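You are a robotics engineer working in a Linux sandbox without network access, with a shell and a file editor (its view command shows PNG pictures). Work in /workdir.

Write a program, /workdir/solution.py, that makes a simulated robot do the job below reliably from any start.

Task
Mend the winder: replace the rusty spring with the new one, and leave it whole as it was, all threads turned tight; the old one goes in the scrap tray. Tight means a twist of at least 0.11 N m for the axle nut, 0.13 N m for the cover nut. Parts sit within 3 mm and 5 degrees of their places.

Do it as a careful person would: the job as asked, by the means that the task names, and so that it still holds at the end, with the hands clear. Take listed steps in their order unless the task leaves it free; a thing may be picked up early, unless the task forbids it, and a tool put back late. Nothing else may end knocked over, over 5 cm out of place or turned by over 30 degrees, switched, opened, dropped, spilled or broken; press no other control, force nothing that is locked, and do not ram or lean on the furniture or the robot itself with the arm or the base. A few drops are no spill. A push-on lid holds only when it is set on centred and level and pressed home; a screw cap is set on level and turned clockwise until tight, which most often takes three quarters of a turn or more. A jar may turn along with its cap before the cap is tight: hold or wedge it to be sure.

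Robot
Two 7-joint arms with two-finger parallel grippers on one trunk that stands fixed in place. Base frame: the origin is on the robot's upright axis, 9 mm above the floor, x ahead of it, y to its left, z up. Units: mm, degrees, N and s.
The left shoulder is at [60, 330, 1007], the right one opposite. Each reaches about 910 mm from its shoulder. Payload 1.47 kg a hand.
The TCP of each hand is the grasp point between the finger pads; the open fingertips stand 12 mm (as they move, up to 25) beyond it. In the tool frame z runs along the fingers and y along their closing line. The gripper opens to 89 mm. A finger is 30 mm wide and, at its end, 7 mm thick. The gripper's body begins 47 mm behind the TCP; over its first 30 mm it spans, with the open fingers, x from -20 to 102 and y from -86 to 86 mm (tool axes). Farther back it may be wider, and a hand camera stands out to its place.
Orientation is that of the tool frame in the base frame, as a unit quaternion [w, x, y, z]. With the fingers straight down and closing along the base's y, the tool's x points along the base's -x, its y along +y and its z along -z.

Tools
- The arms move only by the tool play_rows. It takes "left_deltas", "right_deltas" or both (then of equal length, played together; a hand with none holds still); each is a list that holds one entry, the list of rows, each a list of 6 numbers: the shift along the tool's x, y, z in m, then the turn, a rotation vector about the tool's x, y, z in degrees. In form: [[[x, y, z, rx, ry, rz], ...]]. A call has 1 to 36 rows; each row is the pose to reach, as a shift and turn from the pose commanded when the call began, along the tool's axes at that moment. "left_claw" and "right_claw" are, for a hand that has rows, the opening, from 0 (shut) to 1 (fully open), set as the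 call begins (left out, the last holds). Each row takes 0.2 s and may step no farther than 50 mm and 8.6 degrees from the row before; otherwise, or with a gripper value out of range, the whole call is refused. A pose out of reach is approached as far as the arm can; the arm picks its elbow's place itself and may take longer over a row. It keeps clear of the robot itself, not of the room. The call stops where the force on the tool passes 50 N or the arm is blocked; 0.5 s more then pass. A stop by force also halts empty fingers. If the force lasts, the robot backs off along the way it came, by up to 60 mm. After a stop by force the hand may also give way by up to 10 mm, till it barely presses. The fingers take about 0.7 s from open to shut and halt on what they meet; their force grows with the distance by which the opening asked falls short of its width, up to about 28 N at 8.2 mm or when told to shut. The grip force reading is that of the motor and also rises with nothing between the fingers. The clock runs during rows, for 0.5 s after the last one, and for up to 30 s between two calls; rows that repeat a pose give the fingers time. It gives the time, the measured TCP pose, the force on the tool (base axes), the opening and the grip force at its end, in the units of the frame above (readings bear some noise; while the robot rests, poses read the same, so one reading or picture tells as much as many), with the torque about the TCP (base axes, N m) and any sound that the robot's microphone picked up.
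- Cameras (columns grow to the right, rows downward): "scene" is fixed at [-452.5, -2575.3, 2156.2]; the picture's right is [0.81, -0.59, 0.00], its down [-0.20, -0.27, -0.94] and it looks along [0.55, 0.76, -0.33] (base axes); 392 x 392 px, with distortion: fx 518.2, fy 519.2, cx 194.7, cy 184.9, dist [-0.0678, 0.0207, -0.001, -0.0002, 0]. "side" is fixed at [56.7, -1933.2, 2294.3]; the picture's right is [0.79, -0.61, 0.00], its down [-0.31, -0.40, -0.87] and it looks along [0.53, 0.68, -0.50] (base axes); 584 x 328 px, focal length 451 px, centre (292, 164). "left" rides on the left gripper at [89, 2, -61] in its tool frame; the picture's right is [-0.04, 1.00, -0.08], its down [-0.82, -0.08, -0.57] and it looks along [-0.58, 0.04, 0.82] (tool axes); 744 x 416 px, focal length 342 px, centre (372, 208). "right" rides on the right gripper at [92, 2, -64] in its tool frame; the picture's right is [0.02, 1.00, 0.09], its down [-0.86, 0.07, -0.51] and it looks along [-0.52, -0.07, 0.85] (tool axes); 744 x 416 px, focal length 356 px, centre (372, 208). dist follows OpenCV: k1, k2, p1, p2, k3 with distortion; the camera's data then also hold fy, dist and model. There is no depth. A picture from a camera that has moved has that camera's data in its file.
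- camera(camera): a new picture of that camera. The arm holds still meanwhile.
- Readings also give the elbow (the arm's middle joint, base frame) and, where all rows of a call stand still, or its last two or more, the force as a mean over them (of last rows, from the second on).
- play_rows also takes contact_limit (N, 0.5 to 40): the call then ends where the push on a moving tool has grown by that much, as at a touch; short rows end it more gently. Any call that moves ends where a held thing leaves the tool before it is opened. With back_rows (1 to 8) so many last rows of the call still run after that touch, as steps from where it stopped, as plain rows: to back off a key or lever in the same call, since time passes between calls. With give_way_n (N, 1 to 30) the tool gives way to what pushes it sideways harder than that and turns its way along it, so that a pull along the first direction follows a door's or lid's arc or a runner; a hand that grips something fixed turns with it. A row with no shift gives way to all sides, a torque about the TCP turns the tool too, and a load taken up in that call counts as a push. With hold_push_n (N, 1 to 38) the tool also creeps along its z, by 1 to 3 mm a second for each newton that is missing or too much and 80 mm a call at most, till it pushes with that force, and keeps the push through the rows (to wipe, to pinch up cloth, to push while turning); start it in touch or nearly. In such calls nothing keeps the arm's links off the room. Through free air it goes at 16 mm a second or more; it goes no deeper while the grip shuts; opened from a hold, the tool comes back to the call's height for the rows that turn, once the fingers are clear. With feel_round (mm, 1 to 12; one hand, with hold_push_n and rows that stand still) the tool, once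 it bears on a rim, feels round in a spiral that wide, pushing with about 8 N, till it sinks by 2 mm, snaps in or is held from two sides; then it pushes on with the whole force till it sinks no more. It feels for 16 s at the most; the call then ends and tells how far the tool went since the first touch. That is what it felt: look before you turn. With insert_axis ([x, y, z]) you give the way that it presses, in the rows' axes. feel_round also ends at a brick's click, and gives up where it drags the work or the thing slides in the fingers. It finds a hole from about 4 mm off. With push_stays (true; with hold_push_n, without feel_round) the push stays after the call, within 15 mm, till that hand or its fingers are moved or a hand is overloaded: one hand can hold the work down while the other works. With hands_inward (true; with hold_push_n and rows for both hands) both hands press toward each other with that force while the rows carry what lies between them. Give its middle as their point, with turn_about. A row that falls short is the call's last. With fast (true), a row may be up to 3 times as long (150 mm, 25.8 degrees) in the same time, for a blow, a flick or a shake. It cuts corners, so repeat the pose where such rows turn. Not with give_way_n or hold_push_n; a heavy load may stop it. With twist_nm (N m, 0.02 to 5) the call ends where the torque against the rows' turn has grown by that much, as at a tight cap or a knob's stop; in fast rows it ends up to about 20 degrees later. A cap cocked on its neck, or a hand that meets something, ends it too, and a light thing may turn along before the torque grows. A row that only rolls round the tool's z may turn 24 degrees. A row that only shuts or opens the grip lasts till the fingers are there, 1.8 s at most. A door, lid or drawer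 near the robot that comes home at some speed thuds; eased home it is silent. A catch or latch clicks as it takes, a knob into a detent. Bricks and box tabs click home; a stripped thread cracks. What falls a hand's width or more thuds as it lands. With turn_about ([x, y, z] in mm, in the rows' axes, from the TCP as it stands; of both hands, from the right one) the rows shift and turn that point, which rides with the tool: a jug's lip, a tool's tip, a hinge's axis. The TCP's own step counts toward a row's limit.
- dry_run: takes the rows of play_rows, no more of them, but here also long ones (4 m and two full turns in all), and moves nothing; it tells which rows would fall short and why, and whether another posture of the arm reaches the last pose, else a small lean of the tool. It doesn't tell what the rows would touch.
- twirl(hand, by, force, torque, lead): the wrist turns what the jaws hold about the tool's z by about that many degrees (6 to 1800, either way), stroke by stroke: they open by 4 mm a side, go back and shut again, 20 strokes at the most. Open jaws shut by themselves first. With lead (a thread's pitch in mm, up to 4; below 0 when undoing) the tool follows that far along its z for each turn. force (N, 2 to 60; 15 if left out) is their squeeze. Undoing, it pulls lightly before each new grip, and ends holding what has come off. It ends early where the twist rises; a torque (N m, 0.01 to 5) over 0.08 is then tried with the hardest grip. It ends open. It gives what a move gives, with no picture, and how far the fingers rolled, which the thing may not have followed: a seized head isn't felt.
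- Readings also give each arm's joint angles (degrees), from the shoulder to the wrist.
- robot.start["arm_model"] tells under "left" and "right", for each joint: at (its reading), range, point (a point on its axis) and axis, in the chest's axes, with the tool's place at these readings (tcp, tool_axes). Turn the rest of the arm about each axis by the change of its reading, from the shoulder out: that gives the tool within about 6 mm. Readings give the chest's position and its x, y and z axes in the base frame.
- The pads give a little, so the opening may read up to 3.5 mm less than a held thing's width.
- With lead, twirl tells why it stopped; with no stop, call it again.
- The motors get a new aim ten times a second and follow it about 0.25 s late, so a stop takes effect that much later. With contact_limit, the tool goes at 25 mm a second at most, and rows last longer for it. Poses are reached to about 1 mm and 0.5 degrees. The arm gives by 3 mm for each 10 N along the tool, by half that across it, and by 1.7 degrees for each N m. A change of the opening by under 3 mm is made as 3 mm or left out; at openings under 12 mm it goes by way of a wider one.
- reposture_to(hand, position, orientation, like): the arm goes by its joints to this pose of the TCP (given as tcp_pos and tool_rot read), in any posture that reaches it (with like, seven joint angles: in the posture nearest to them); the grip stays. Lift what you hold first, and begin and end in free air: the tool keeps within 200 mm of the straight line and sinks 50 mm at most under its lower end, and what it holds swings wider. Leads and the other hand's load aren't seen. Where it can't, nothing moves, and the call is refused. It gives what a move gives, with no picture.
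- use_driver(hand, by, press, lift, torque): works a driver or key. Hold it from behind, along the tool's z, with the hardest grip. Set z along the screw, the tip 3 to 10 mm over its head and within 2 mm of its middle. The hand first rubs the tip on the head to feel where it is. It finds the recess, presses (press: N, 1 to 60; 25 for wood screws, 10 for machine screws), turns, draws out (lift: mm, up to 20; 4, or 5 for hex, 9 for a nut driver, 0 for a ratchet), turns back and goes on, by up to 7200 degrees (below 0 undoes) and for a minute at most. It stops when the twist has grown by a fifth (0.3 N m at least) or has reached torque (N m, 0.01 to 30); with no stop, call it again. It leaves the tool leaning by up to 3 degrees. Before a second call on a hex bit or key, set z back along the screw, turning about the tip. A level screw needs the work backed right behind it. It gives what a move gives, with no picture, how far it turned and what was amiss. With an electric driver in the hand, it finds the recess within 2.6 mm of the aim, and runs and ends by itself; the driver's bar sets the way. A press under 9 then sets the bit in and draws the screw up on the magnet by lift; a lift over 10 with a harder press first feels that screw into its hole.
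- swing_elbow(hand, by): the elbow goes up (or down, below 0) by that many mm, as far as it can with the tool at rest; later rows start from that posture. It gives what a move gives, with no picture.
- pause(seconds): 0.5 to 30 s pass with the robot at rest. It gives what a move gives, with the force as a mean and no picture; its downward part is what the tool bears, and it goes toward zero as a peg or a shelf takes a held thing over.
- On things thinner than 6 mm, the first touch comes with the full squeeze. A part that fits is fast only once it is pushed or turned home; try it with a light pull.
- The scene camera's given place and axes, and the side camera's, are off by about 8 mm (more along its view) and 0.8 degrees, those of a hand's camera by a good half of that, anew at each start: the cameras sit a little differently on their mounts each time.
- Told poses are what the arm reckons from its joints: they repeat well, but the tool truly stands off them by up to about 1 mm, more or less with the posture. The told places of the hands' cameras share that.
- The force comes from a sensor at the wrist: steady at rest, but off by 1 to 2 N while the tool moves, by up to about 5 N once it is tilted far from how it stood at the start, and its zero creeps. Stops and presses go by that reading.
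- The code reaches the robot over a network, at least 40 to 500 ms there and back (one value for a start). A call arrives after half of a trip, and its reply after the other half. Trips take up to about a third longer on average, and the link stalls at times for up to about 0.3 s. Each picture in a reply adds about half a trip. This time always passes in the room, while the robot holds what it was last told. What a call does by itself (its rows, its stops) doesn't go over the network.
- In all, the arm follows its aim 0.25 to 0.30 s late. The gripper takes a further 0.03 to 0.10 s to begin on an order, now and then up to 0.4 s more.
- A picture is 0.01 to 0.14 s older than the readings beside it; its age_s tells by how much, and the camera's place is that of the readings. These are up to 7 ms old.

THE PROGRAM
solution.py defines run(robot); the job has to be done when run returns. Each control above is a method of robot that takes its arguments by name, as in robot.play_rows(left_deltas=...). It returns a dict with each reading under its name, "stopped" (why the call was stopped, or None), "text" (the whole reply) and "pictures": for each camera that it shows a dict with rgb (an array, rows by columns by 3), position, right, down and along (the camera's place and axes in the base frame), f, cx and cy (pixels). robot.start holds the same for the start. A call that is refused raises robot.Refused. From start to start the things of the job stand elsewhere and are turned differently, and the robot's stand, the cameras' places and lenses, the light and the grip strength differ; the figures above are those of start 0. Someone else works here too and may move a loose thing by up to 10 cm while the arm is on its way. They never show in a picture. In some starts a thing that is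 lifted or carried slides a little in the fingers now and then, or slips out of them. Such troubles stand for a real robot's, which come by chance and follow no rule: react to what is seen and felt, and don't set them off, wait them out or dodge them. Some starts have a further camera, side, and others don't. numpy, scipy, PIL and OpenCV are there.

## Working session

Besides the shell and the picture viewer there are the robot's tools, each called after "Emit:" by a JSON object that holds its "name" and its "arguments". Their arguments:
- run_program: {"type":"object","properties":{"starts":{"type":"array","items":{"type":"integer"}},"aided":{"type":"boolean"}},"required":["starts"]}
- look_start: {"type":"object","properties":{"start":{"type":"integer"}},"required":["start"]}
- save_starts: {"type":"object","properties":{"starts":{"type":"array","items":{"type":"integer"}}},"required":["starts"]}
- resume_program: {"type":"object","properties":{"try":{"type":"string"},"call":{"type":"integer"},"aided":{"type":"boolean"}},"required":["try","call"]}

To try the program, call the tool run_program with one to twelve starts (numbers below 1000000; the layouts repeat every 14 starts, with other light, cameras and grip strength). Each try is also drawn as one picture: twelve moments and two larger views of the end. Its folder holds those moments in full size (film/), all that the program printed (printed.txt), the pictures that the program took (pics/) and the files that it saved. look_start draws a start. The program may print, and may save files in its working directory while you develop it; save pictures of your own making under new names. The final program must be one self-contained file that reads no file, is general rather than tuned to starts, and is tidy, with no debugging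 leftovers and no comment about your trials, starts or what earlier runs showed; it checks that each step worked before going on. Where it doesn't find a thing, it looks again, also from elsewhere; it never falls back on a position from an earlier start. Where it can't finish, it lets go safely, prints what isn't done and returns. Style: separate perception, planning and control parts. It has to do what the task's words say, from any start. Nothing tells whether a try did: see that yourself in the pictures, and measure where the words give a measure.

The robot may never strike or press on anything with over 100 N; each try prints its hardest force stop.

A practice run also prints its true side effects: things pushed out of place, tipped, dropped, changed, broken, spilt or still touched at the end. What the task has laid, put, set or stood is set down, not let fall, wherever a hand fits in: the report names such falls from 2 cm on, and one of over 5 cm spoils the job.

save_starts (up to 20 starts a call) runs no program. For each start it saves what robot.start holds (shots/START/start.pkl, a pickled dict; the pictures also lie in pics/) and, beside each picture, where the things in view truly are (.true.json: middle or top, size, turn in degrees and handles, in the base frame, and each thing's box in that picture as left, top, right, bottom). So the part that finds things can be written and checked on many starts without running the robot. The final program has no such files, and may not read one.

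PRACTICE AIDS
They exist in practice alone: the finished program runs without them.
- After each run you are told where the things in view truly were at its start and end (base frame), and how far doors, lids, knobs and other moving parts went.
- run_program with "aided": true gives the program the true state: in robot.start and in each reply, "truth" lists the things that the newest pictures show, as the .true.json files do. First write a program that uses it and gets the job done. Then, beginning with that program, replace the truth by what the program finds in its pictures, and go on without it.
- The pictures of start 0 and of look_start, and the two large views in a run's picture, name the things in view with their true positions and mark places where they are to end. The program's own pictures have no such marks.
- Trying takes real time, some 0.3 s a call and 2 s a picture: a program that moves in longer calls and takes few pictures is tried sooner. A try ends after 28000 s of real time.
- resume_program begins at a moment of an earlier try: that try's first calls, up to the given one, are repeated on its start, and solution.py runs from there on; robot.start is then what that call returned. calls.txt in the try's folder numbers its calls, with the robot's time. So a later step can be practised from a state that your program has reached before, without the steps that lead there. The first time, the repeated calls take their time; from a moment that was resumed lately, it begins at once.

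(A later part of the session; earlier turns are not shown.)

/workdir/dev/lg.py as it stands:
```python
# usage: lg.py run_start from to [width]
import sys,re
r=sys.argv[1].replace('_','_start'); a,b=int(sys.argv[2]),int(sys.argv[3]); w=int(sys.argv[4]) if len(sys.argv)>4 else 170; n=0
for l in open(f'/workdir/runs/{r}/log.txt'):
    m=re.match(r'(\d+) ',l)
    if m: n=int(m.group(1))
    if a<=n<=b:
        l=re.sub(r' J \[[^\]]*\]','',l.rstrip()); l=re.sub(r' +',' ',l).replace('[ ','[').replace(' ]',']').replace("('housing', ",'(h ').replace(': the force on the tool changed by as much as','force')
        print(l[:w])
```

```bash
cd /workdir && grep -m3 "new spring" runs/028_start204/log.txt | cut -c1-200; grep -n -A22 "^def spot(" src/d_find.py; grep -n -A22 "^def measure(" src/d_find.py; python dev/lg.py 028_203 385 586 200 | awk '{ if ($4 ~ /^tighten/) { for(i=1;i<=NF;i++) if ($i ~ /^g[0-9]/) g=$i; printf "%s/%s ", substr(g,2), substr($NF,3) } else if ($4 ~ /^relieve/) printf "r "; else if ($4 ~ /^swing<tighten/) printf "\n"; else if ($4 ~ /^swing<screw/) printf "[%s %s]", $8, ($0 ~ /STOP/ ? "STOP":"") }'
```

```text
   = spot360 z742 new spring [767.6  15.  729.3] y0.0 l0.0 true [766.  14. 742.] y176 tilt 0 ERR [  1.6   1.  -12.7]
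## 8 fit the new spring call 201 t 447.4 cpu 3
   = spot8 z729 new spring [764.8  16.7 731. ] y0.0 l0.0 true [766.  14. 742.] y176 tilt 0 ERR [ -1.2   2.7 -11. ]
150:def spot(view, kind, near, span, others=()):
151-    """The pose of a part that stands upright at about the height of near and within span of it, or None."""
152-    view = view.without_fingers()
153-    if kind is COVER:
154-        pose = spot_cover(view)
155-        return pose if pose is not None and np.linalg.norm(pose.p - near) <= span else None
156-    spread = (2, 2, 0 if kind.thread else 4, 0, 0, 0)  # a nut is too small for its size to tell its height
157-    return best_of([fit_pose([view], kind.outline, Pose(point - UP * kind.face[2]), spread, (4, 3, 2, 2))
158-                    for _, point in round_marks(view, kind, near, span, others)], 0.65, 0.6)
159-
160-
161-def measure(view, kind, guess):
162-    """The exact pose of a part whose height is known and whose place is nearly, or None."""
163-    view = view.without_fingers()
164-    if kind is COVER or guess.lean > 1:
165-        tip = 3 if guess.lean > 1 else 0
166-        spread = (3, 3, 1, tip, tip, 2 if kind is COVER else 0)
167-        return best_of([fit_pose([view], kind.outline, guess, spread, (9, 6, 4, 2.5, 2))], 0.55, 0.4)
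168-    pose = spot(view, kind, guess.p, 10)
169-    if pose is None:
170-        return None
171-    face = UP * kind.face[2]
172-    start = Pose(view.on_level(view.project(pose.p + face), guess.p[2] + face[2]) - face)
161:def measure(view, kind, guess):
162-    """The exact pose of a part whose height is known and whose place is nearly, or None."""
163-    view = view.without_fingers()
164-    if kind is COVER or guess.lean > 1:
165-        tip = 3 if guess.lean > 1 else 0
166-        spread = (3, 3, 1, tip, tip, 2 if kind is COVER else 0)
167-        return best_of([fit_pose([view], kind.outline, guess, spread, (9, 6, 4, 2.5, 2))], 0.55, 0.4)
168-    pose = spot(view, kind, guess.p, 10)
169-    if pose is None:
170-        return None
171-    face = UP * kind.face[2]
172-    start = Pose(view.on_level(view.project(pose.p + face), guess.p[2] + face[2]) - face)
173-    return fit_pose([view], kind.outline, start, (1, 1, 0, 0, 0, 0), (3, 2, 2)).pose
174-
175-
176-def is_overturned(view, kind, guess):
177-    """Whether a close view shows a nut the other way up than its kind says."""
178-    view = view.without_fingers()
179-
180-    def support(side):
181-        starts = [Pose(point - guess.axis * side.face[2], guess.R) for _, point in round_marks(view, side, guess.p, 10)]
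182-        fits = [fit_pose([view], side.outline, start, (2, 2, 2, 3, 3, 0)) for start in [guess, *starts]]
183-        return max(fit.support for fit in fits) + 0.12 * side.on_head  # the collar's edge is faint
19.9/-0.01 19.9/-0.02 19.9/-0.01 19.9/-0.01 [y30.3 ][y-80.0 ]
19.7/-0.03 19.7/-0.01 19.7/0.00 19.7/-0.01 19.7/0.03 19.7/0.01 19.7/-0.01 19.7/-0.01 19.7/0.01 19.7/0.02 19.7/0.04 19.7/0.03 19.7/0.01 19.7/0.01 19.7/0.03 19.7/0.01 19.7/0.04 19.7/0.07 [y30.0 ][y-79.7 ]
19.2/-0.05 19.2/-0.04 19.2/-0.03 19.2/-0.01 19.2/0.00 [y30.3 ][y-80.1 ]
19.7/-0.05 19.7/-0.04 19.7/-0.02 19.7/-0.02 19.7/-0.04 [y30.2 ][y-79.9 ]
19.9/-0.04 19.9/-0.05 19.9/-0.04 19.9/-0.04 19.9/-0.02 [y30.4 ][y-79.5 ]
19.7/-0.06 19.7/-0.04 19.7/-0.07 19.7/-0.05 19.7/-0.03 [y30.1 ][y-79.9 ]
19.2/-0.03 19.2/-0.05 19.2/-0.04 19.2/-0.07 18.7/-0.05 18.7/-0.04 18.7/-0.01 18.7/0.00 18.7/0.00 18.7/-0.01 18.7/0.02 18.7/-0.01 18.7/0.00 18.7/0.00 18.7/0.03 18.7/0.02 18.7/0.01 18.7/0.03 [y30.3 ][y-79.7 ][y30.5 ][y-79.6 ]
18.7/-0.07 18.7/-0.06 18.7/-0.02 18.7/-0.05 18.7/-0.02 18.7/-0.03 18.7/-0.05 18.7/-0.05 18.7/-0.03 18.7/0.00 18.7/0.00 18.7/-0.01 18.7/-0.04 18.7/-0.01 18.7/-0.01 18.7/0.00 18.7/0.02 18.7/0.03 [y30.5 ][y-79.8 ][y30.3 ][y-79.9 ]
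19.2/-0.08 19.2/-0.07 19.2/-0.08 19.2/-0.06 19.2/-0.06 [y30.0 ][y-79.9 ]
19.7/-0.04 19.7/-0.07 19.7/-0.06 19.7/-0.08 19.7/-0.05 [y30.4 ][y-79.7 ][y30.2 ][y-79.9 ]
19.2/-0.09 19.2/-0.08 19.2/-0.08 19.2/-0.04 19.2/-0.06 [y30.5 ][y-79.9 ][y30.4 ][y-79.6 STOP]
18.7/-0.04 18.7/0.04 18.7/-0.02 18.5/0.04 18.5/0.04 18.5/0.09 18.5/0.09 18.5/0.10 18.5/0.15 [y-25.0 ]
```

```bash
cd /workdir && python dev/lg.py 028_203 388 420 200 | sed 's/<[a-z_<]* / /; s/ t[0-9]* L//' | cut -c1-90; python dev/lg.py 028_203 566 584 200 | sed 's/<[a-z_<]* / /; s/ t[0-9]* L//' | cut -c1-90
```

```text
388 tighten [753.4 9.7 811.4] y-12.8 l24.7 g19.9 F [-1.8 -1.5 0.3] Tz-0.01
389 swing [753.3 7.5 811.4] y30.3 l24.8 g26.9 F [-0.5 0.3 0.] Tz-0.03
390 swing [756. 12.5 811.6] y-80.0 l24.8 g19.9 F [-2.2 -0.7 0.3] Tz0.06
391 grip [756. 12.5 811.6] y-80.0 l24.8 g26.9 F [-1.4 0.1 -0.2] Tz0.05
392 swing [753. 8.4 811.5] y2.4 l24.8 g26.9 F [-1.6 -0.2 0.] Tz-0.02
393 move [752.6 8. 811.4] y2.3 l25.0 g26.9 F [-1.1 0.5 0.3] Tz-0.06
394 grip [752.7 8. 811.4] y2.3 l25.0 g26.9 F [-1. 0.5 0.4] Tz-0.05
395 grip [752.7 8.1 811.4] y2.3 l25.0 g26.9 F [-1.1 0.5 0.4] Tz-0.06
396 grip [752.8 8.2 811.4] y2.3 l25.0 g19.7 F [-1.1 0.5 0.5] Tz-0.05
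397 tighten [752.8 8.5 811.4] y-0.6 l25.0 g19.7 F [-1.1 -0.1 0.2] Tz-0.03
398 tighten [752.8 8.7 811.4] y-3.7 l25.0 g19.7 F [-0.7 0.2 -0.3] Tz-0.01
399 tighten [752.8 8.8 811.4] y-6.7 l25.0 g19.7 F [-1. 0.4 -0.3] Tz0.00
400 tighten [752.9 9. 811.5] y-10.0 l25.0 g19.7 F [-0.9 0. 0.2] Tz-0.01
401 tighten [752.9 9.1 811.5] y-12.9 l25.0 g19.7 F [-1.7 -0.2 -0.1] Tz0.03
402 tighten [753. 9.3 811.5] y-16.0 l25.1 g19.7 F [-1.2 -0.1 -0.1] Tz0.01
403 tighten [753. 9.5 811.4] y-19.0 l25.0 g19.7 F [-1.2 0.5 0.] Tz-0.01
404 tighten [753.1 9.8 811.4] y-21.8 l25.0 g19.7 F [-1.4 0.2 -0.4] Tz-0.01
405 tighten [753.2 10. 811.4] y-25.0 l25.0 g19.7 F [-1.3 0.1 0.1] Tz0.01
406 tighten [753.2 10.2 811.4] y-27.7 l24.9 g19.7 F [-1.4 0. 0.1] Tz0.02
407 tighten [753.3 10.3 811.4] y-30.9 l25.0 g19.7 F [-1.8 0.2 0.2] Tz0.04
408 tighten [753.4 10.7 811.3] y-33.6 l25.1 g19.7 F [-1.6 0.4 0.3] Tz0.03
409 tighten [753.5 10.8 811.3] y-37.0 l25.0 g19.7 F [-1.6 0.8 -0.1] Tz0.01
410 tighten [753.6 11. 811.3] y-39.9 l25.0 g19.7 F [-1.5 0.2 -0.2] Tz0.01
411 tighten [753.7 11.1 811.3] y-42.7 l25.0 g19.7 F [-1.5 0.2 -0.1] Tz0.03
412 tighten [753.5 11.2 811.6] y-45.7 l25.0 g19.7 F [-1.9 0.4 -0.3] Tz0.01
413 tighten [753.9 11.6 811.6] y-49.1 l25.0 g19.7 F [-1.7 -0.4 0.] Tz0.04
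414 tighten [753.9 11.7 811.6] y-51.8 l25.1 g19.7 F [-1.6 -0.1 -0.] Tz0.07
415 swing [753.4 6.4 811.7] y30.0 l25.0 g26.4 F [-0.6 0.2 -0.2] Tz-0.04
416 swing [755.4 11.7 811.6] y-79.7 l24.7 g18.7 F [-1.7 0.5 -0.3] Tz0.06
417 grip [755.8 12.1 811.8] y-79.8 l24.9 g26.9 F [-1.4 0.6 -0.3] Tz0.07
418 swing [752.9 8.8 812.] y2.1 l25.2 g26.9 F [-0.8 0.3 0.] Tz-0.04
419 move [752.7 8.5 811.9] y2.1 l25.2 g26.9 F [-0.8 0.1 0.1] Tz-0.03
420 grip [752.8 8.5 812.] y2.1 l25.2 g26.9 F [-0.8 0.2 0.1] Tz-0.02
566 swing [752.5 6.1 811.4] y30.4 l24.8 g27.1 F [-0.5 0.7 -0.3] Tz-0.09
567 swing [755.4 12.1 811.4] y-79.6 l25.0 g19.7 F [-1.4 0.4 -0.2] Tz0.02 STOP 17 : the tor
568 grip [755.4 12.1 811.4] y-79.6 l25.0 g26.9 F [-1.1 0.6 -0.3] Tz0.03
569 swing [754.1 11.4 812.5] y2.2 l25.1 g26.9 F [-0.1 1.1 0.3] Tz-0.09
570 move [752.7 8.3 812.] y2.0 l25.0 g26.9 F [-0.7 0.4 0.] Tz-0.06
571 grip [752.7 8.4 812.1] y2.0 l25.0 g26.9 F [-0.8 0.5 0.1] Tz-0.06
572 grip [752.7 8.3 812.] y2.0 l25.0 g26.9 F [-0.7 0.5 0.1] Tz-0.06
573 grip [752.8 8.4 812.] y1.9 l25.0 g19.2 F [-0.7 0.5 0.2] Tz-0.08
574 tighten [752.7 8.4 812.] y-0.8 l25.0 g18.7 F [-0.7 0.3 0.3] Tz-0.04
575 tighten [752.8 8.8 812.] y-3.9 l25.0 g18.7 F [-1.2 -0.9 0.5] Tz0.04
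576 tighten [753.1 9. 811.9] y-6.7 l25.0 g18.7 F [-0.9 0. 0.5] Tz-0.02
577 tighten [753.1 9.1 811.9] y-9.6 l25.0 g18.5 F [-1.1 -0.2 0.1] Tz0.04
578 tighten [753.1 9.2 811.9] y-12.6 l25.0 g18.5 F [-0.9 -0.4 0.1] Tz0.04
579 tighten [753.2 9.4 811.9] y-15.8 l24.9 g18.5 F [-1. -0.4 0.2] Tz0.09
580 tighten [752.8 9.7 811.6] y-18.7 l25.0 g18.5 F [-1.4 -0.1 0.3] Tz0.09
581 tighten [752.9 9.8 811.6] y-21.6 l25.0 g18.5 F [-1.4 -0. 0.5] Tz0.10
582 tighten [753. 9.9 811.6] y-24.4 l25.0 g18.5 F [-1.5 0.1 0.4] Tz0.15
583 grip [753.2 10.2 811.6] y-25.0 l25.1 g26.9 F [-1.4 0.6 0.2] Tz-0.05
584 swing [753.2 10.2 811.7] y-25.0 l25.1 g26.9 F [-1.5 0.7 0.2] Tz-0.04
```

```bash
cd /workdir && wc -l src/*.py && cat src/f_arm.py
```

```text
  111 src/a_base.py
  159 src/b_shapes.py
  164 src/c_view.py
  334 src/d_find.py
  259 src/e_plan.py
  150 src/f_arm.py
  683 src/g_job.py
 1860 total
# ======================================================================================
# Control
# ======================================================================================

OPEN = 89.0
TORQUE_MARGINS = (0.08, 0.07, 0.06, 0.05, 0.04, 0.03, 0.02)  # sought beyond tight; less each time the pads slip
JAM_TORQUE = 0.15
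WORK_POSTURE = (0.0, 15.0, 0.0, 95.0, 0.0, 68.0, 0.0)


class Mishap(Exception):
    """A step didn't work, and may be tried again."""


class Failure(Exception):
    """The job can't go on."""


class Arm:
    """One arm with its gripper and camera."""

    def __init__(self, robot, hand):
        self.robot, self.hand = robot, hand
        start = robot.start
        self.reach = Reach(np.add(start["chest position"], start["arm_model"][hand]["point"][1]))
        self.read(start)
        self.aim = self.pose
        self.lens = self.pose.inverse() @ camera_pose(start["pictures"][hand])
        self.mount = mount_from_fingers(View(start["pictures"][hand], self.pose, self.gap, np.zeros(6)))
        self.part = None  # the part in the hand,
        self.hold = None  # and its pose in the tool frame

    def read(self, reply):
        w, x, y, z = reply[f"{self.hand}_tool_rot"]
        self.pose = Pose(reply[f"{self.hand}_tcp_pos"], Rotation.from_quat([x, y, z, w]).as_matrix())
        self.gap = reply[f"{self.hand}_finger_gap"]
        self.force = np.array(reply.get(f"{self.hand}_mean force", reply[f"{self.hand}_wrist_force"]), float)
        self.torque = np.array(reply[f"{self.hand}_torque"], float)
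        self.twisted = abs(reply[f"{self.hand}_joint angles"][4]) > 95

    def look(self):
        picture = self.robot.camera(camera=self.hand)["pictures"][self.hand]
        mount = np.zeros(6) if self.mount is None else self.mount
        return View(picture, camera_pose(picture) @ self.lens.inverse(), self.gap, mount)

    def unfold(self):
        """Goes to rest in the posture that puts the camera on the far side of the hand."""
        goal = self.reach.rest()
        x, y, z, w = Rotation.from_matrix(goal.R).as_quat().tolist()
        self.read(self.robot.reposture_to(hand=self.hand, position=goal.p.tolist(), orientation=[w, x, y, z],
                                          like=list(WORK_POSTURE)))
        self.aim = self.pose

    def play(self, path, gap=None, **options):
        """Plays a list of poses; tells whether the call was stopped."""
        steps = [self.aim.inverse() @ pose for pose in path]
        options[f"{self.hand}_deltas"] = [[np.r_[step.p / 1000, rotation_vector(step.R)].tolist() for step in steps]]
        if gap is not None:
            options[f"{self.hand}_claw"] = min(1.0, gap / OPEN)
        reply = self.robot.play_rows(**options)
        self.read(reply)
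        self.aim = self.pose if reply["stopped"] or "hold_push_n" in options else path[-1]
        return bool(reply["stopped"])

    def move(self, *goals, gap=None):
        """Goes through free air from goal to goal, easing into and out of each leg."""
        path, start = [], self.aim
        for goal in goals:
            turn = goal.yaw - start.yaw  # the long way round if need be, as the wrist has its stop behind
            change = start.toward(goal.swung(-turn, goal.p))
            length, angle = np.linalg.norm(change[:3]), math.hypot(turn, np.linalg.norm(change[3:]))
            count = math.ceil(max(1, length / 30, math.sqrt(length / 4), angle / 10))
            for share in (1 - np.cos(np.linspace(0, math.pi, count + 1)[1:])) / 2:
                pose = start.nudged(change * share)
                path.append(pose.swung(turn * share, pose.p))
            start = goal
        for first in range(0, len(path), 36):
            if self.play(path[first:first + 36], gap, fast=True):
                self.check_load()
                raise Mishap("a move was stopped")
        self.check_load()
        error = self.aim.toward(self.pose)
        if np.linalg.norm(error) < 3:
            self.aim = self.aim.nudged(0.35 * error)  # takes out a lasting offset, but not the scatter
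            return
        self.aim = self.pose
        self.slide(goals[-1].p)
        if np.linalg.norm(goals[-1].toward(self.pose)) > 5:
            raise Mishap("a move fell short")

    def travel(self, goal, clear, gap=None):
        """Goes up, across with the TCP at least at the height clear, and down to the goal."""
        corners = [pose.at_height(clear) for pose in (self.aim, goal) if pose.p[2] < clear - 1]
        self.move(*corners, goal, gap=gap)

    def grip(self, gap):
        self.play([self.aim] * 3, gap)

    def slide(self, point, limit=3.0, gentle=0.0):
        """Goes straight to a point, the last gentle mm slowly; tells whether it met something."""
        way = point - self.aim.p
        path, length = [], np.linalg.norm(way)
        left = length
        while left > 0.01:
            left -= min(left, 1.2) if left < gentle + 1.2 else min(5.0, left - gentle)
            path.append(self.aim.shifted(way * (1 - left / length)))
        met = any(self.play(path[first:first + 36], contact_limit=limit) for first in range(0, len(path), 36))
        self.check_load()
        return met

    def press(self, feel=0):
        """Presses the held part down lightly, and feels round so many mm for its hole."""
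        spiral = {"feel_round": feel} if feel else {}
        self.play([self.aim] * 5, hold_push_n=5 if feel else 7, insert_axis=(-UP @ self.aim.R).tolist(), **spiral)
        self.check_load()

    def drag(self, way):
        """Goes a level way while pressing down lightly."""
        path = [self.aim] * 5 + [self.aim.shifted(way * share) for share in np.linspace(0, 1, 10)]
        self.play(path, hold_push_n=5, insert_axis=(-UP @ self.aim.R).tolist())

    def swing(self, axis, angle, rise=0.0, gap=None, pace=25.0, **options):
        """Turns about the vertical through a point, after setting the fingers if a gap is given."""
        count = max(1, math.ceil(abs(angle) / pace))
        shares = np.arange(0 if gap is not None else 1, count + 1) / count
        path = [self.aim.swung(angle * share, axis).raised(rise * share) for share in shares]
        return self.play(path, gap, fast=pace > 8.5, **options)

    def relieve(self, free_force, tolerance=1.2):
        """Gives way sideways till the gripped thing no longer pushes on the hand."""
        for _ in range(4):
            push = (self.force - free_force) * (1, 1, 0)
            if np.linalg.norm(push) < tolerance:
                break
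            self.play([self.aim.shifted(np.clip(0.18 * push, -1.5, 1.5))] * 3)

    def twist(self, axis):
        """The torque on the tool about the vertical through a point."""
        return self.torque[2] + np.cross(self.pose.p - axis, self.force)[2] / 1000

    def holds(self, kind):
        return abs(self.gap - kind.width) < 3.5

    def check_load(self):
        if self.part is not None and not self.holds(self.part.kind):
            part, self.part = self.part, None
            part.pose = self.pose @ self.hold
            raise Mishap(f"the {part.kind.name} slipped out")
```

```bash
cd /workdir && cat src/a_base.py && sed -n 1,330p src/g_job.py
```

```text
"""Mend the winder: swap its rusty spring for the new one and scrap the old one.

The arm nearer to the winder takes it apart and builds it up again; the other arm
fetches and delivers what lies beyond the first one's reach. Units: mm, degrees, N, N m.
"""
import contextlib
import copy
import itertools
import math
from dataclasses import dataclass, replace

import cv2
import numpy as np
from scipy.spatial.transform import Rotation

# ======================================================================================
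# Geometry
# ======================================================================================

UP = np.array([0.0, 0.0, 1.0])


def rotation(vector):
    """The matrix of a rotation vector in degrees."""
    return cv2.Rodrigues(np.radians(np.asarray(vector, float)))[0]


def rotation_vector(matrix):
    return Rotation.from_matrix(matrix).as_rotvec(degrees=True)


def tipping(axis):
    """The shortest rotation that takes the vertical to an axis."""
    return Rotation.from_quat([*np.cross(UP, axis), 1 + axis[2] + 1e-9]).as_matrix()


def heading(vector):
    return math.degrees(math.atan2(vector[1], vector[0]))


def wrapped(angle, period=360.0):
    return (angle + period / 2) % period - period / 2


def apart(a, b):
    """The level distance between points."""
    return np.linalg.norm(np.asarray(a)[..., :2] - np.asarray(b)[..., :2], axis=-1)


def beside(point, a, b):
    """The level distance of a point from the straight way between two others."""
    way = (b - a) * (1, 1, 0)
    return apart(point, a + way * np.clip((point - a) @ way / max(way @ way, 1e-6), 0, 1))


class Pose:
    """A frame, given by its origin p and its axes R."""

    def __init__(self, p=(0, 0, 0), R=None):
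        self.p = np.array(p, float)
        self.R = np.eye(3) if R is None else R

    @staticmethod
    def level(p, yaw):
        return Pose(p, rotation(UP * yaw))

    def __matmul__(self, other):
        """Takes a pose or points out of this frame."""
        if isinstance(other, Pose):
            return Pose(self @ other.p, self.R @ other.R)
        return np.asarray(other, float) @ self.R.T + self.p

    def inverse(self):
        return Pose(-self.p @ self.R, self.R.T)

    def shifted(self, by):
        return Pose(self.p + by, self.R)

    def raised(self, by):
        return self.shifted(UP * by)

    def at_height(self, z):
        return self.raised(z - self.p[2])

    def nudged(self, by):
        """Shifted by by[:3] and turned about its origin by by[3:]."""
        return Pose(self.p + by[:3], rotation(by[3:]) @ self.R)

    def toward(self, other):
        """The nudge that leads to another pose."""
        return np.r_[other.p - self.p, rotation_vector(other.R @ self.R.T)]

    def swung(self, angle, about):
        """Turned about the vertical through a point."""
        turn = rotation(UP * angle)
        return Pose(about + turn @ (self.p - about), turn @ self.R)

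    @property
    def axis(self):
        return self.R[:, 2]

    @property
    def yaw(self):
        return heading(self.R[:, 0])

    @property
    def lean(self):
        """The angle between the frame's z and the vertical."""
        return math.degrees(math.acos(min(1.0, abs(self.R[2, 2]))))


@dataclass(eq=False)
class Part:
    kind: Kind
    seat: tuple  # the place of its foot in the winder's frame
    pose: Pose = None  # where it was last seen or left
    astray: bool = False  # whether it may have fallen or tipped since
    hidden_at: Pose = None  # where it could not be seen from close by


class Job:
    """The steps of the repair. Each begins with a look at where its part is, so it can be repeated."""
    TRIES = 12

    def __init__(self, robot):
        self.robot = robot
        self.arms = [Arm(robot, hand) for hand in ("left", "right")]
        self.main = self.winder = self.level = self.board = self.tray = None
        self.bumps = []  # where the fingers have been in vain
        self.nuts = [Part(COVER_NUT, (*stud, 39)) for stud in STUDS]
        self.cover, self.reel = Part(COVER, (0, 0, 16)), Part(REEL, (0, 0, 16))
        self.old, self.new = Part(RUSTY_SPRING, (0, 0, 4)), Part(NEW_SPRING, (0, 0, 4))
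        self.stack = [*self.nuts, self.cover, Part(AXLE_NUT, (0, 0, 42)), self.reel]
        self.parts = [*self.stack, self.old, self.new]

    # ---- the order of the work

    def steps(self):
        return [("find the winder", self.survey, ()),
                *[(f"take off the {part.kind.name}", self.remove, (part,)) for part in [*self.stack, self.old]],
                ("lay the rusty spring in the scrap tray", self.scrap, (self.old,)),
                *[(f"fit the {part.kind.name}", self.install, (part,)) for part in [self.new, *self.stack[::-1]]]]

    def mend(self):
        """Does the job; returns the names of the steps that are not done."""
        steps = self.steps()
        try:
            while steps:
                self.attempt(*steps[0])
                del steps[0]
        except Failure as failure:
            print(f"Stopping: {failure}.")
        for arm in self.arms:
            self.withdraw(arm)
        return [name for name, _, _ in steps]

    def attempt(self, name, step, parts):
        for _ in range(self.TRIES):
            try:
                return step(*parts)
            except (Mishap, self.robot.Refused) as mishap:
                print(f"While trying to {name}: {mishap}.")
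                for arm in self.arms:
                    self.free_hand(arm)
                for part in parts:
                    part.astray = True
        raise Failure(f"could not {name}")

    def free_hand(self, arm):
        """After a mishap: lays down what the hand still carries, or lets go of what stands."""
        for tries_left in (2, 1, 0):
            with contextlib.suppress(Mishap, self.robot.Refused):
                if arm.part is not None and tries_left:
                    self.park(arm)
                elif arm.part is not None:
                    arm.slide(arm.aim.at_height(self.level).p)
                    self.release(arm, arm.pose @ arm.hold)
        arm.part = None
        if self.winder is not None and arm.aim.p[2] < self.clear_height(arm) - 1:
            arm.grip(arm.gap + 2 * FINGER_ROOM)
            arm.slide(arm.aim.at_height(self.clear_height(arm)).p, limit=10)

    def withdraw(self, arm):
        try:
            self.rest(arm)
        except (Mishap, self.robot.Refused) as mishap:
            print(f"The {arm.hand} arm did not get back to rest: {mishap}.")

    # ---- getting about

    def clear_height(self, arm, goal=None):
        """The TCP's height at which the fingers, and what they hold, pass over all on the way to a goal."""
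        hanging, radius = 32.0, 60.0
        if arm.part is not None:
            hanging = arm.aim.p[2] - arm.part.kind.solid(arm.aim @ arm.hold)[:, 2].min()
            radius = max(arm.part.kind.radius, arm.part.kind.width / 2 + 15)
        tall = [(self.winder @ (MIDDLE, 0, 0), 95), (self.cover.pose.p, 35)]
        if goal is not None and all(beside(point, arm.aim.p, goal.p) > radius + size for point, size in tall):
            return self.level + REEL.height + hanging + 6
        return self.level + (WINDER_HEIGHT if self.closed else 53) + hanging + 2

    def rest(self, arm):
        goal = arm.reach.rest()
        if np.linalg.norm(arm.aim.p - goal.p) > 20:
            arm.travel(goal, 0 if self.winder is None else self.clear_height(arm) + 40, OPEN)

    def untwist(self, arm):
        arm.move(arm.aim.at_height(arm.reach.rest().p[2] - 60))
        arm.unfold()

    def go(self, arm, goal, gap=None):
        """Takes an arm to a pose, with the other one out of its way."""
        for other in self.arms:
            if other is not arm:
                self.rest(other)
        if arm.twisted and arm.part is None:
            self.untwist(arm)
        arm.travel(goal, 0 if self.winder is None else self.clear_height(arm, goal), gap)

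    def view_of(self, point, distance=230, arm=None, **how):
        """A picture from above a point, or None where no arm gets there."""
        nearest = min(self.arms, key=lambda one: apart(point, one.reach.shoulder) - 110 * (one is self.main))
        arm = arm or nearest
        goal = arm.reach.viewpoint(arm.lens, point, distance, **how)
        if goal is None:
            return None
        self.go(arm, goal, OPEN)
        view = arm.look()
        if self.board is not None:
            self.board.update(view)
        return view

    # ---- finding things

    def survey(self):
        """Finds the winder, and learns how the cameras sit and where the board is free."""
        for arm in self.arms:
            arm.unfold()
        for arm in self.arms:
            for goal in arm.reach.lookouts():
                if arm.mount is None:
                    self.go(arm, goal, OPEN)
                    arm.mount = mount_from_fingers(arm.look())
        cover = self.first_sight_of_cover()
        arm = self.main = min(self.arms, key=lambda one: apart(cover.p, one.reach.shoulder))
        middle = cover @ (MIDDLE, 0, 23)
        views = [self.view_of(middle, 215, arm, aside=aside, least_tilt=tilt)
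                 for aside, tilt in ((-45, 10), (45, 10), (10, 30))]
        if None in views:
            raise Failure("the winder is out of reach")
        mount, sighting = mount_from_cover(views, np.zeros(6) if arm.mount is None else arm.mount, cover)
        if sighting.support < 0.6:
            raise Mishap("the views of the winder don't agree")
        arm.mount, self.winder = mount, sighting.pose.raised(-16)
        self.level = self.winder.p[2]
        for part in [*self.stack, self.old]:
            part.pose = self.seat(part)
        self.board = BoardMap(views[-1], self.winder.p.copy())
        for side in (-140, 140):
            view = self.view_of(self.winder.p + (-70, side, 0), 340, arm)
            view = view.without(COVER.solid(self.cover.pose, 5))
            self.new.pose = self.new.pose or spot(view, NEW_SPRING, self.winder.p, 360)
            self.tray = self.tray or spot_tray(view, self.level)
        self.find_tray()
        if self.new.pose is None:
            self.find(self.new)

    def first_sight_of_cover(self):
        for arm in self.arms:
            for goal in arm.reach.lookouts():
                self.go(arm, goal, OPEN)
                cover = spot_cover(arm.look().without_fingers())
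                if cover is not None:
                    return cover
        raise Failure("the winder is nowhere to be seen")

    def search_points(self, last):
        """Where to look for a thing: where it was, round there, and then all over the bench."""
        points = [self.winder.p + (x, y, 0) for y in (-300, -190, -80, 30, 140, 250) for x in (40, -40, -120)]
        if last is None:
            return points
        shifts = ((0, 0, 0), (0, 75, 0), (-60, 0, 0), (0, -75, 0), (60, 0, 0))
        last = last.at_height(min(last.p[2], self.level + 25)).p
        return [last + shift for shift in shifts] + sorted(points, key=lambda point: apart(point, last))

    def seat(self, part):
        return self.winder @ Pose(part.seat)

    def is_seated(self, part):
        """Whether the part is on its pin: a nut on its thread, any other right home."""
        if part.pose is None or part.kind.on_head or any(arm.part is part for arm in self.arms):
            return False
        off = self.seat(part).toward(part.pose)
        play = 4 + (part.kind.thread.length if part.kind.thread else 0)
        return apart(off, (0, 0)) < 3.5 and -5 < off[2] < play and part.pose.lean < (12 if part.kind.thread else 3)

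    def is_beside_reel(self, part):
        x, y, z = self.winder.inverse() @ part.pose.p
        return self.is_seated(self.reel) and not self.closed and abs(x - MIDDLE) < 72 and abs(y) < 51 and z < 25

    @property
    def closed(self):
        return self.is_seated(self.cover)

    def find(self, part):
        """Looks for a part till it is found, and notes where it is."""
        others = [other.pose @ (UP * other.kind.face[2]) for other in self.parts if other is not part and other.pose
                  and (other in self.nuts or other is self.cover or not self.is_seated(other))]
        kinds = [part.kind, OVERTURNED[part.kind]] if part.kind in OVERTURNED else [part.kind]
        views, yaw = [], (part.pose or self.winder).yaw
        for point in self.search_points(part.pose):
            view = self.view_of(point)
            if view is None:
                continue
            if part.pose is not None and not part.astray:
                pose = spot(view, part.kind, part.pose.p, 8, others)
                part.astray = pose is None
                if pose is not None:
                    part.pose = pose.at_height(part.pose.p[2])
                    return
            views.sort(key=lambda one: apart(one.camera.p, view.camera.p))
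            for other, kind in itertools.product(views[:2], kinds):
                pose = search([other, view], kind, Pose.level((*point[:2], self.level), yaw), others,
                              least_support=max(0.62, 0.8 - 0.05 * len(views)))
                if pose is not None:
                    part.kind = kind
                    self.note(part, pose, view)
                    return
            views.append(view)
        raise Failure(f"the {part.kind.name} is nowhere to be seen")

    def note(self, part, pose, view):
        """Notes a part's new pose; one whose middle is as low as it can be stands level."""
        if part is not self.cover and apart(pose.p, self.seat(part).p) < 25:
            with contextlib.suppress(Mishap):
                self.check_winder(view.without(part.kind.solid(pose)))
        sunk = self.level - part.kind.solid(pose, 0)[:, 2].min()
        pose = pose.raised(sunk if 0 < sunk < 8 else 0)
        seat, half = self.seat(part), UP * part.kind.height / 2
        if part.pose is not None and apart(part.pose @ half, pose @ half) > 6:
            self.bumps = []
        upright = Pose.level(pose @ half - half, pose.yaw)
        z = seat.p[2] if apart(upright.p, seat.p) < 3.5 else self.level
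        stands = abs(upright.p[2] - z) < 2.2 and pose.lean < TOPPLED
        part.pose, part.astray = upright.at_height(z) if stands else pose, False

    def find_tray(self):
        for point in self.search_points(self.tray):
            view = self.view_of(point, 260)
            tray = None if view is None else spot_tray(view, self.level)
            if tray is not None:
                self.tray = tray
                return view
        raise Failure("the scrap tray is nowhere to be seen")

    def check_winder(self, view):
        """Measures the winder anew, as it has some play between its chocks."""
        if not self.closed and self.is_seated(self.reel):
            view = view.without(REEL.solid(self.seat(self.reel)))
        pose = measure_winder(view, self.winder.at_height(self.level), self.closed)
        if pose is None:
            raise Mishap("the winder is not where it was")
        seated = [part for part in self.parts if self.is_seated(part)]
        self.winder = pose
        for part in seated:
            part.pose = self.seat(part)

    def check_hold(self, arm):
        """Sees how the part lies in the hand; returns the view, with the part masked out."""
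        kind = arm.part.kind
        view = arm.look()
        held = measure_held(view, kind, view.tool @ arm.hold)
        if held is None:
            raise Mishap(f"the {kind.name} is not as it was gripped")
        arm.hold = view.tool.inverse() @ held
        return view.without(kind.solid(held))

    # ---- picking up and laying down

    def straddle(self, arm, part, yaw, tilt):
        """Brings the open fingers round a part, with a last look from just above it."""
        kind = part.kind
        above = max(kind.height - kind.tips + 20, self.level + 48 - part.pose.p[2] - kind.tips)
        above += 0.5 * min(part.pose.lean, 30)
        self.go(arm, grasp_askew(kind, part.pose, yaw, tilt).raised(above), kind.width + 2 * FINGER_ROOM)
        view = arm.look()
        if self.is_seated(part):
            self.check_winder(view)
        elif is_overturned(view, kind, part.pose):
            part.kind = OVERTURNED[kind]
            raise Mishap(f"the {kind.name} lies the other way up")
        else:
            pose = measure(view, kind, part.pose)
            if pose is None and (part.hidden_at is None or apart(part.hidden_at.p, part.pose.p) > 3):
                part.hidden_at = part.pose
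                raise Mishap(f"the {kind.name} is not to be seen where it was")
            part.pose, part.hidden_at = pose or part.pose, None
        goal = grasp_askew(kind, part.pose, yaw, tilt)
        closing = goal.R[:, 1]
        arm.move(goal.shifted((UP - closing * closing[2]) * (above - 8)))
        arm.slide(goal.p, gentle=2)
        if arm.pose.p[2] > goal.p[2] + 4:
            self.avoid(arm)
            raise Mishap(f"a finger met something beside the {kind.name}")

    def avoid(self, arm):
        """Keeps later tries away from where the fingertips now are, till the part has moved."""
        self.bumps += [arm.pose @ (0, side * (arm.gap / 2 + 4), fingertip(arm.gap)) for side in (1, -1)]

    def close_on(self, arm, part):
        """Grips a part without dragging at it; returns the force that the free hand read."""
        arm.grip(None)
        free_force = arm.force
        arm.grip(part.kind.width - 15)
        if not arm.holds(part.kind):
            raise Mishap(f"the fingers missed the {part.kind.name}")
        arm.relieve(free_force)
        return free_force

    def take(self, arm, part):
        """Notes that the part is in the hand; the fingers have centred it between them."""
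        hold = arm.pose.inverse() @ part.pose
        arm.part, arm.hold = part, Pose(hold.p * (1, 0, 1), hold.R)

    def pick(self, arm, part, yaw, tilt):
        self.straddle(arm, part, yaw, tilt)
        free_force = self.close_on(arm, part)
        self.take(arm, part)
        self.draw_up(arm, free_force)
        self.bumps = []
        if part.pose.p[2] == self.level:
            self.board.bare |= self.board.under(part.kind.solid(part.pose, 10))
        if part.pose.lean > 1:
            arm.move(arm.aim.at_height(max(self.clear_height(arm), arm.aim.p[2])))
            arm.move(self.carry_pose(arm, (arm.aim @ arm.hold).p))

    def draw_up(self, arm, free_force):
        """Lifts the held part gently off its footing or its pin; one that is caught is left there."""
        part, start = arm.part, arm.aim.p
        held, seat = arm.aim @ arm.hold, self.seat(part)
        lift = max(10, (apart(held.p, seat.p) < 10) * (seat.p[2] + part.kind.entry + 3 - held.p[2]))
```

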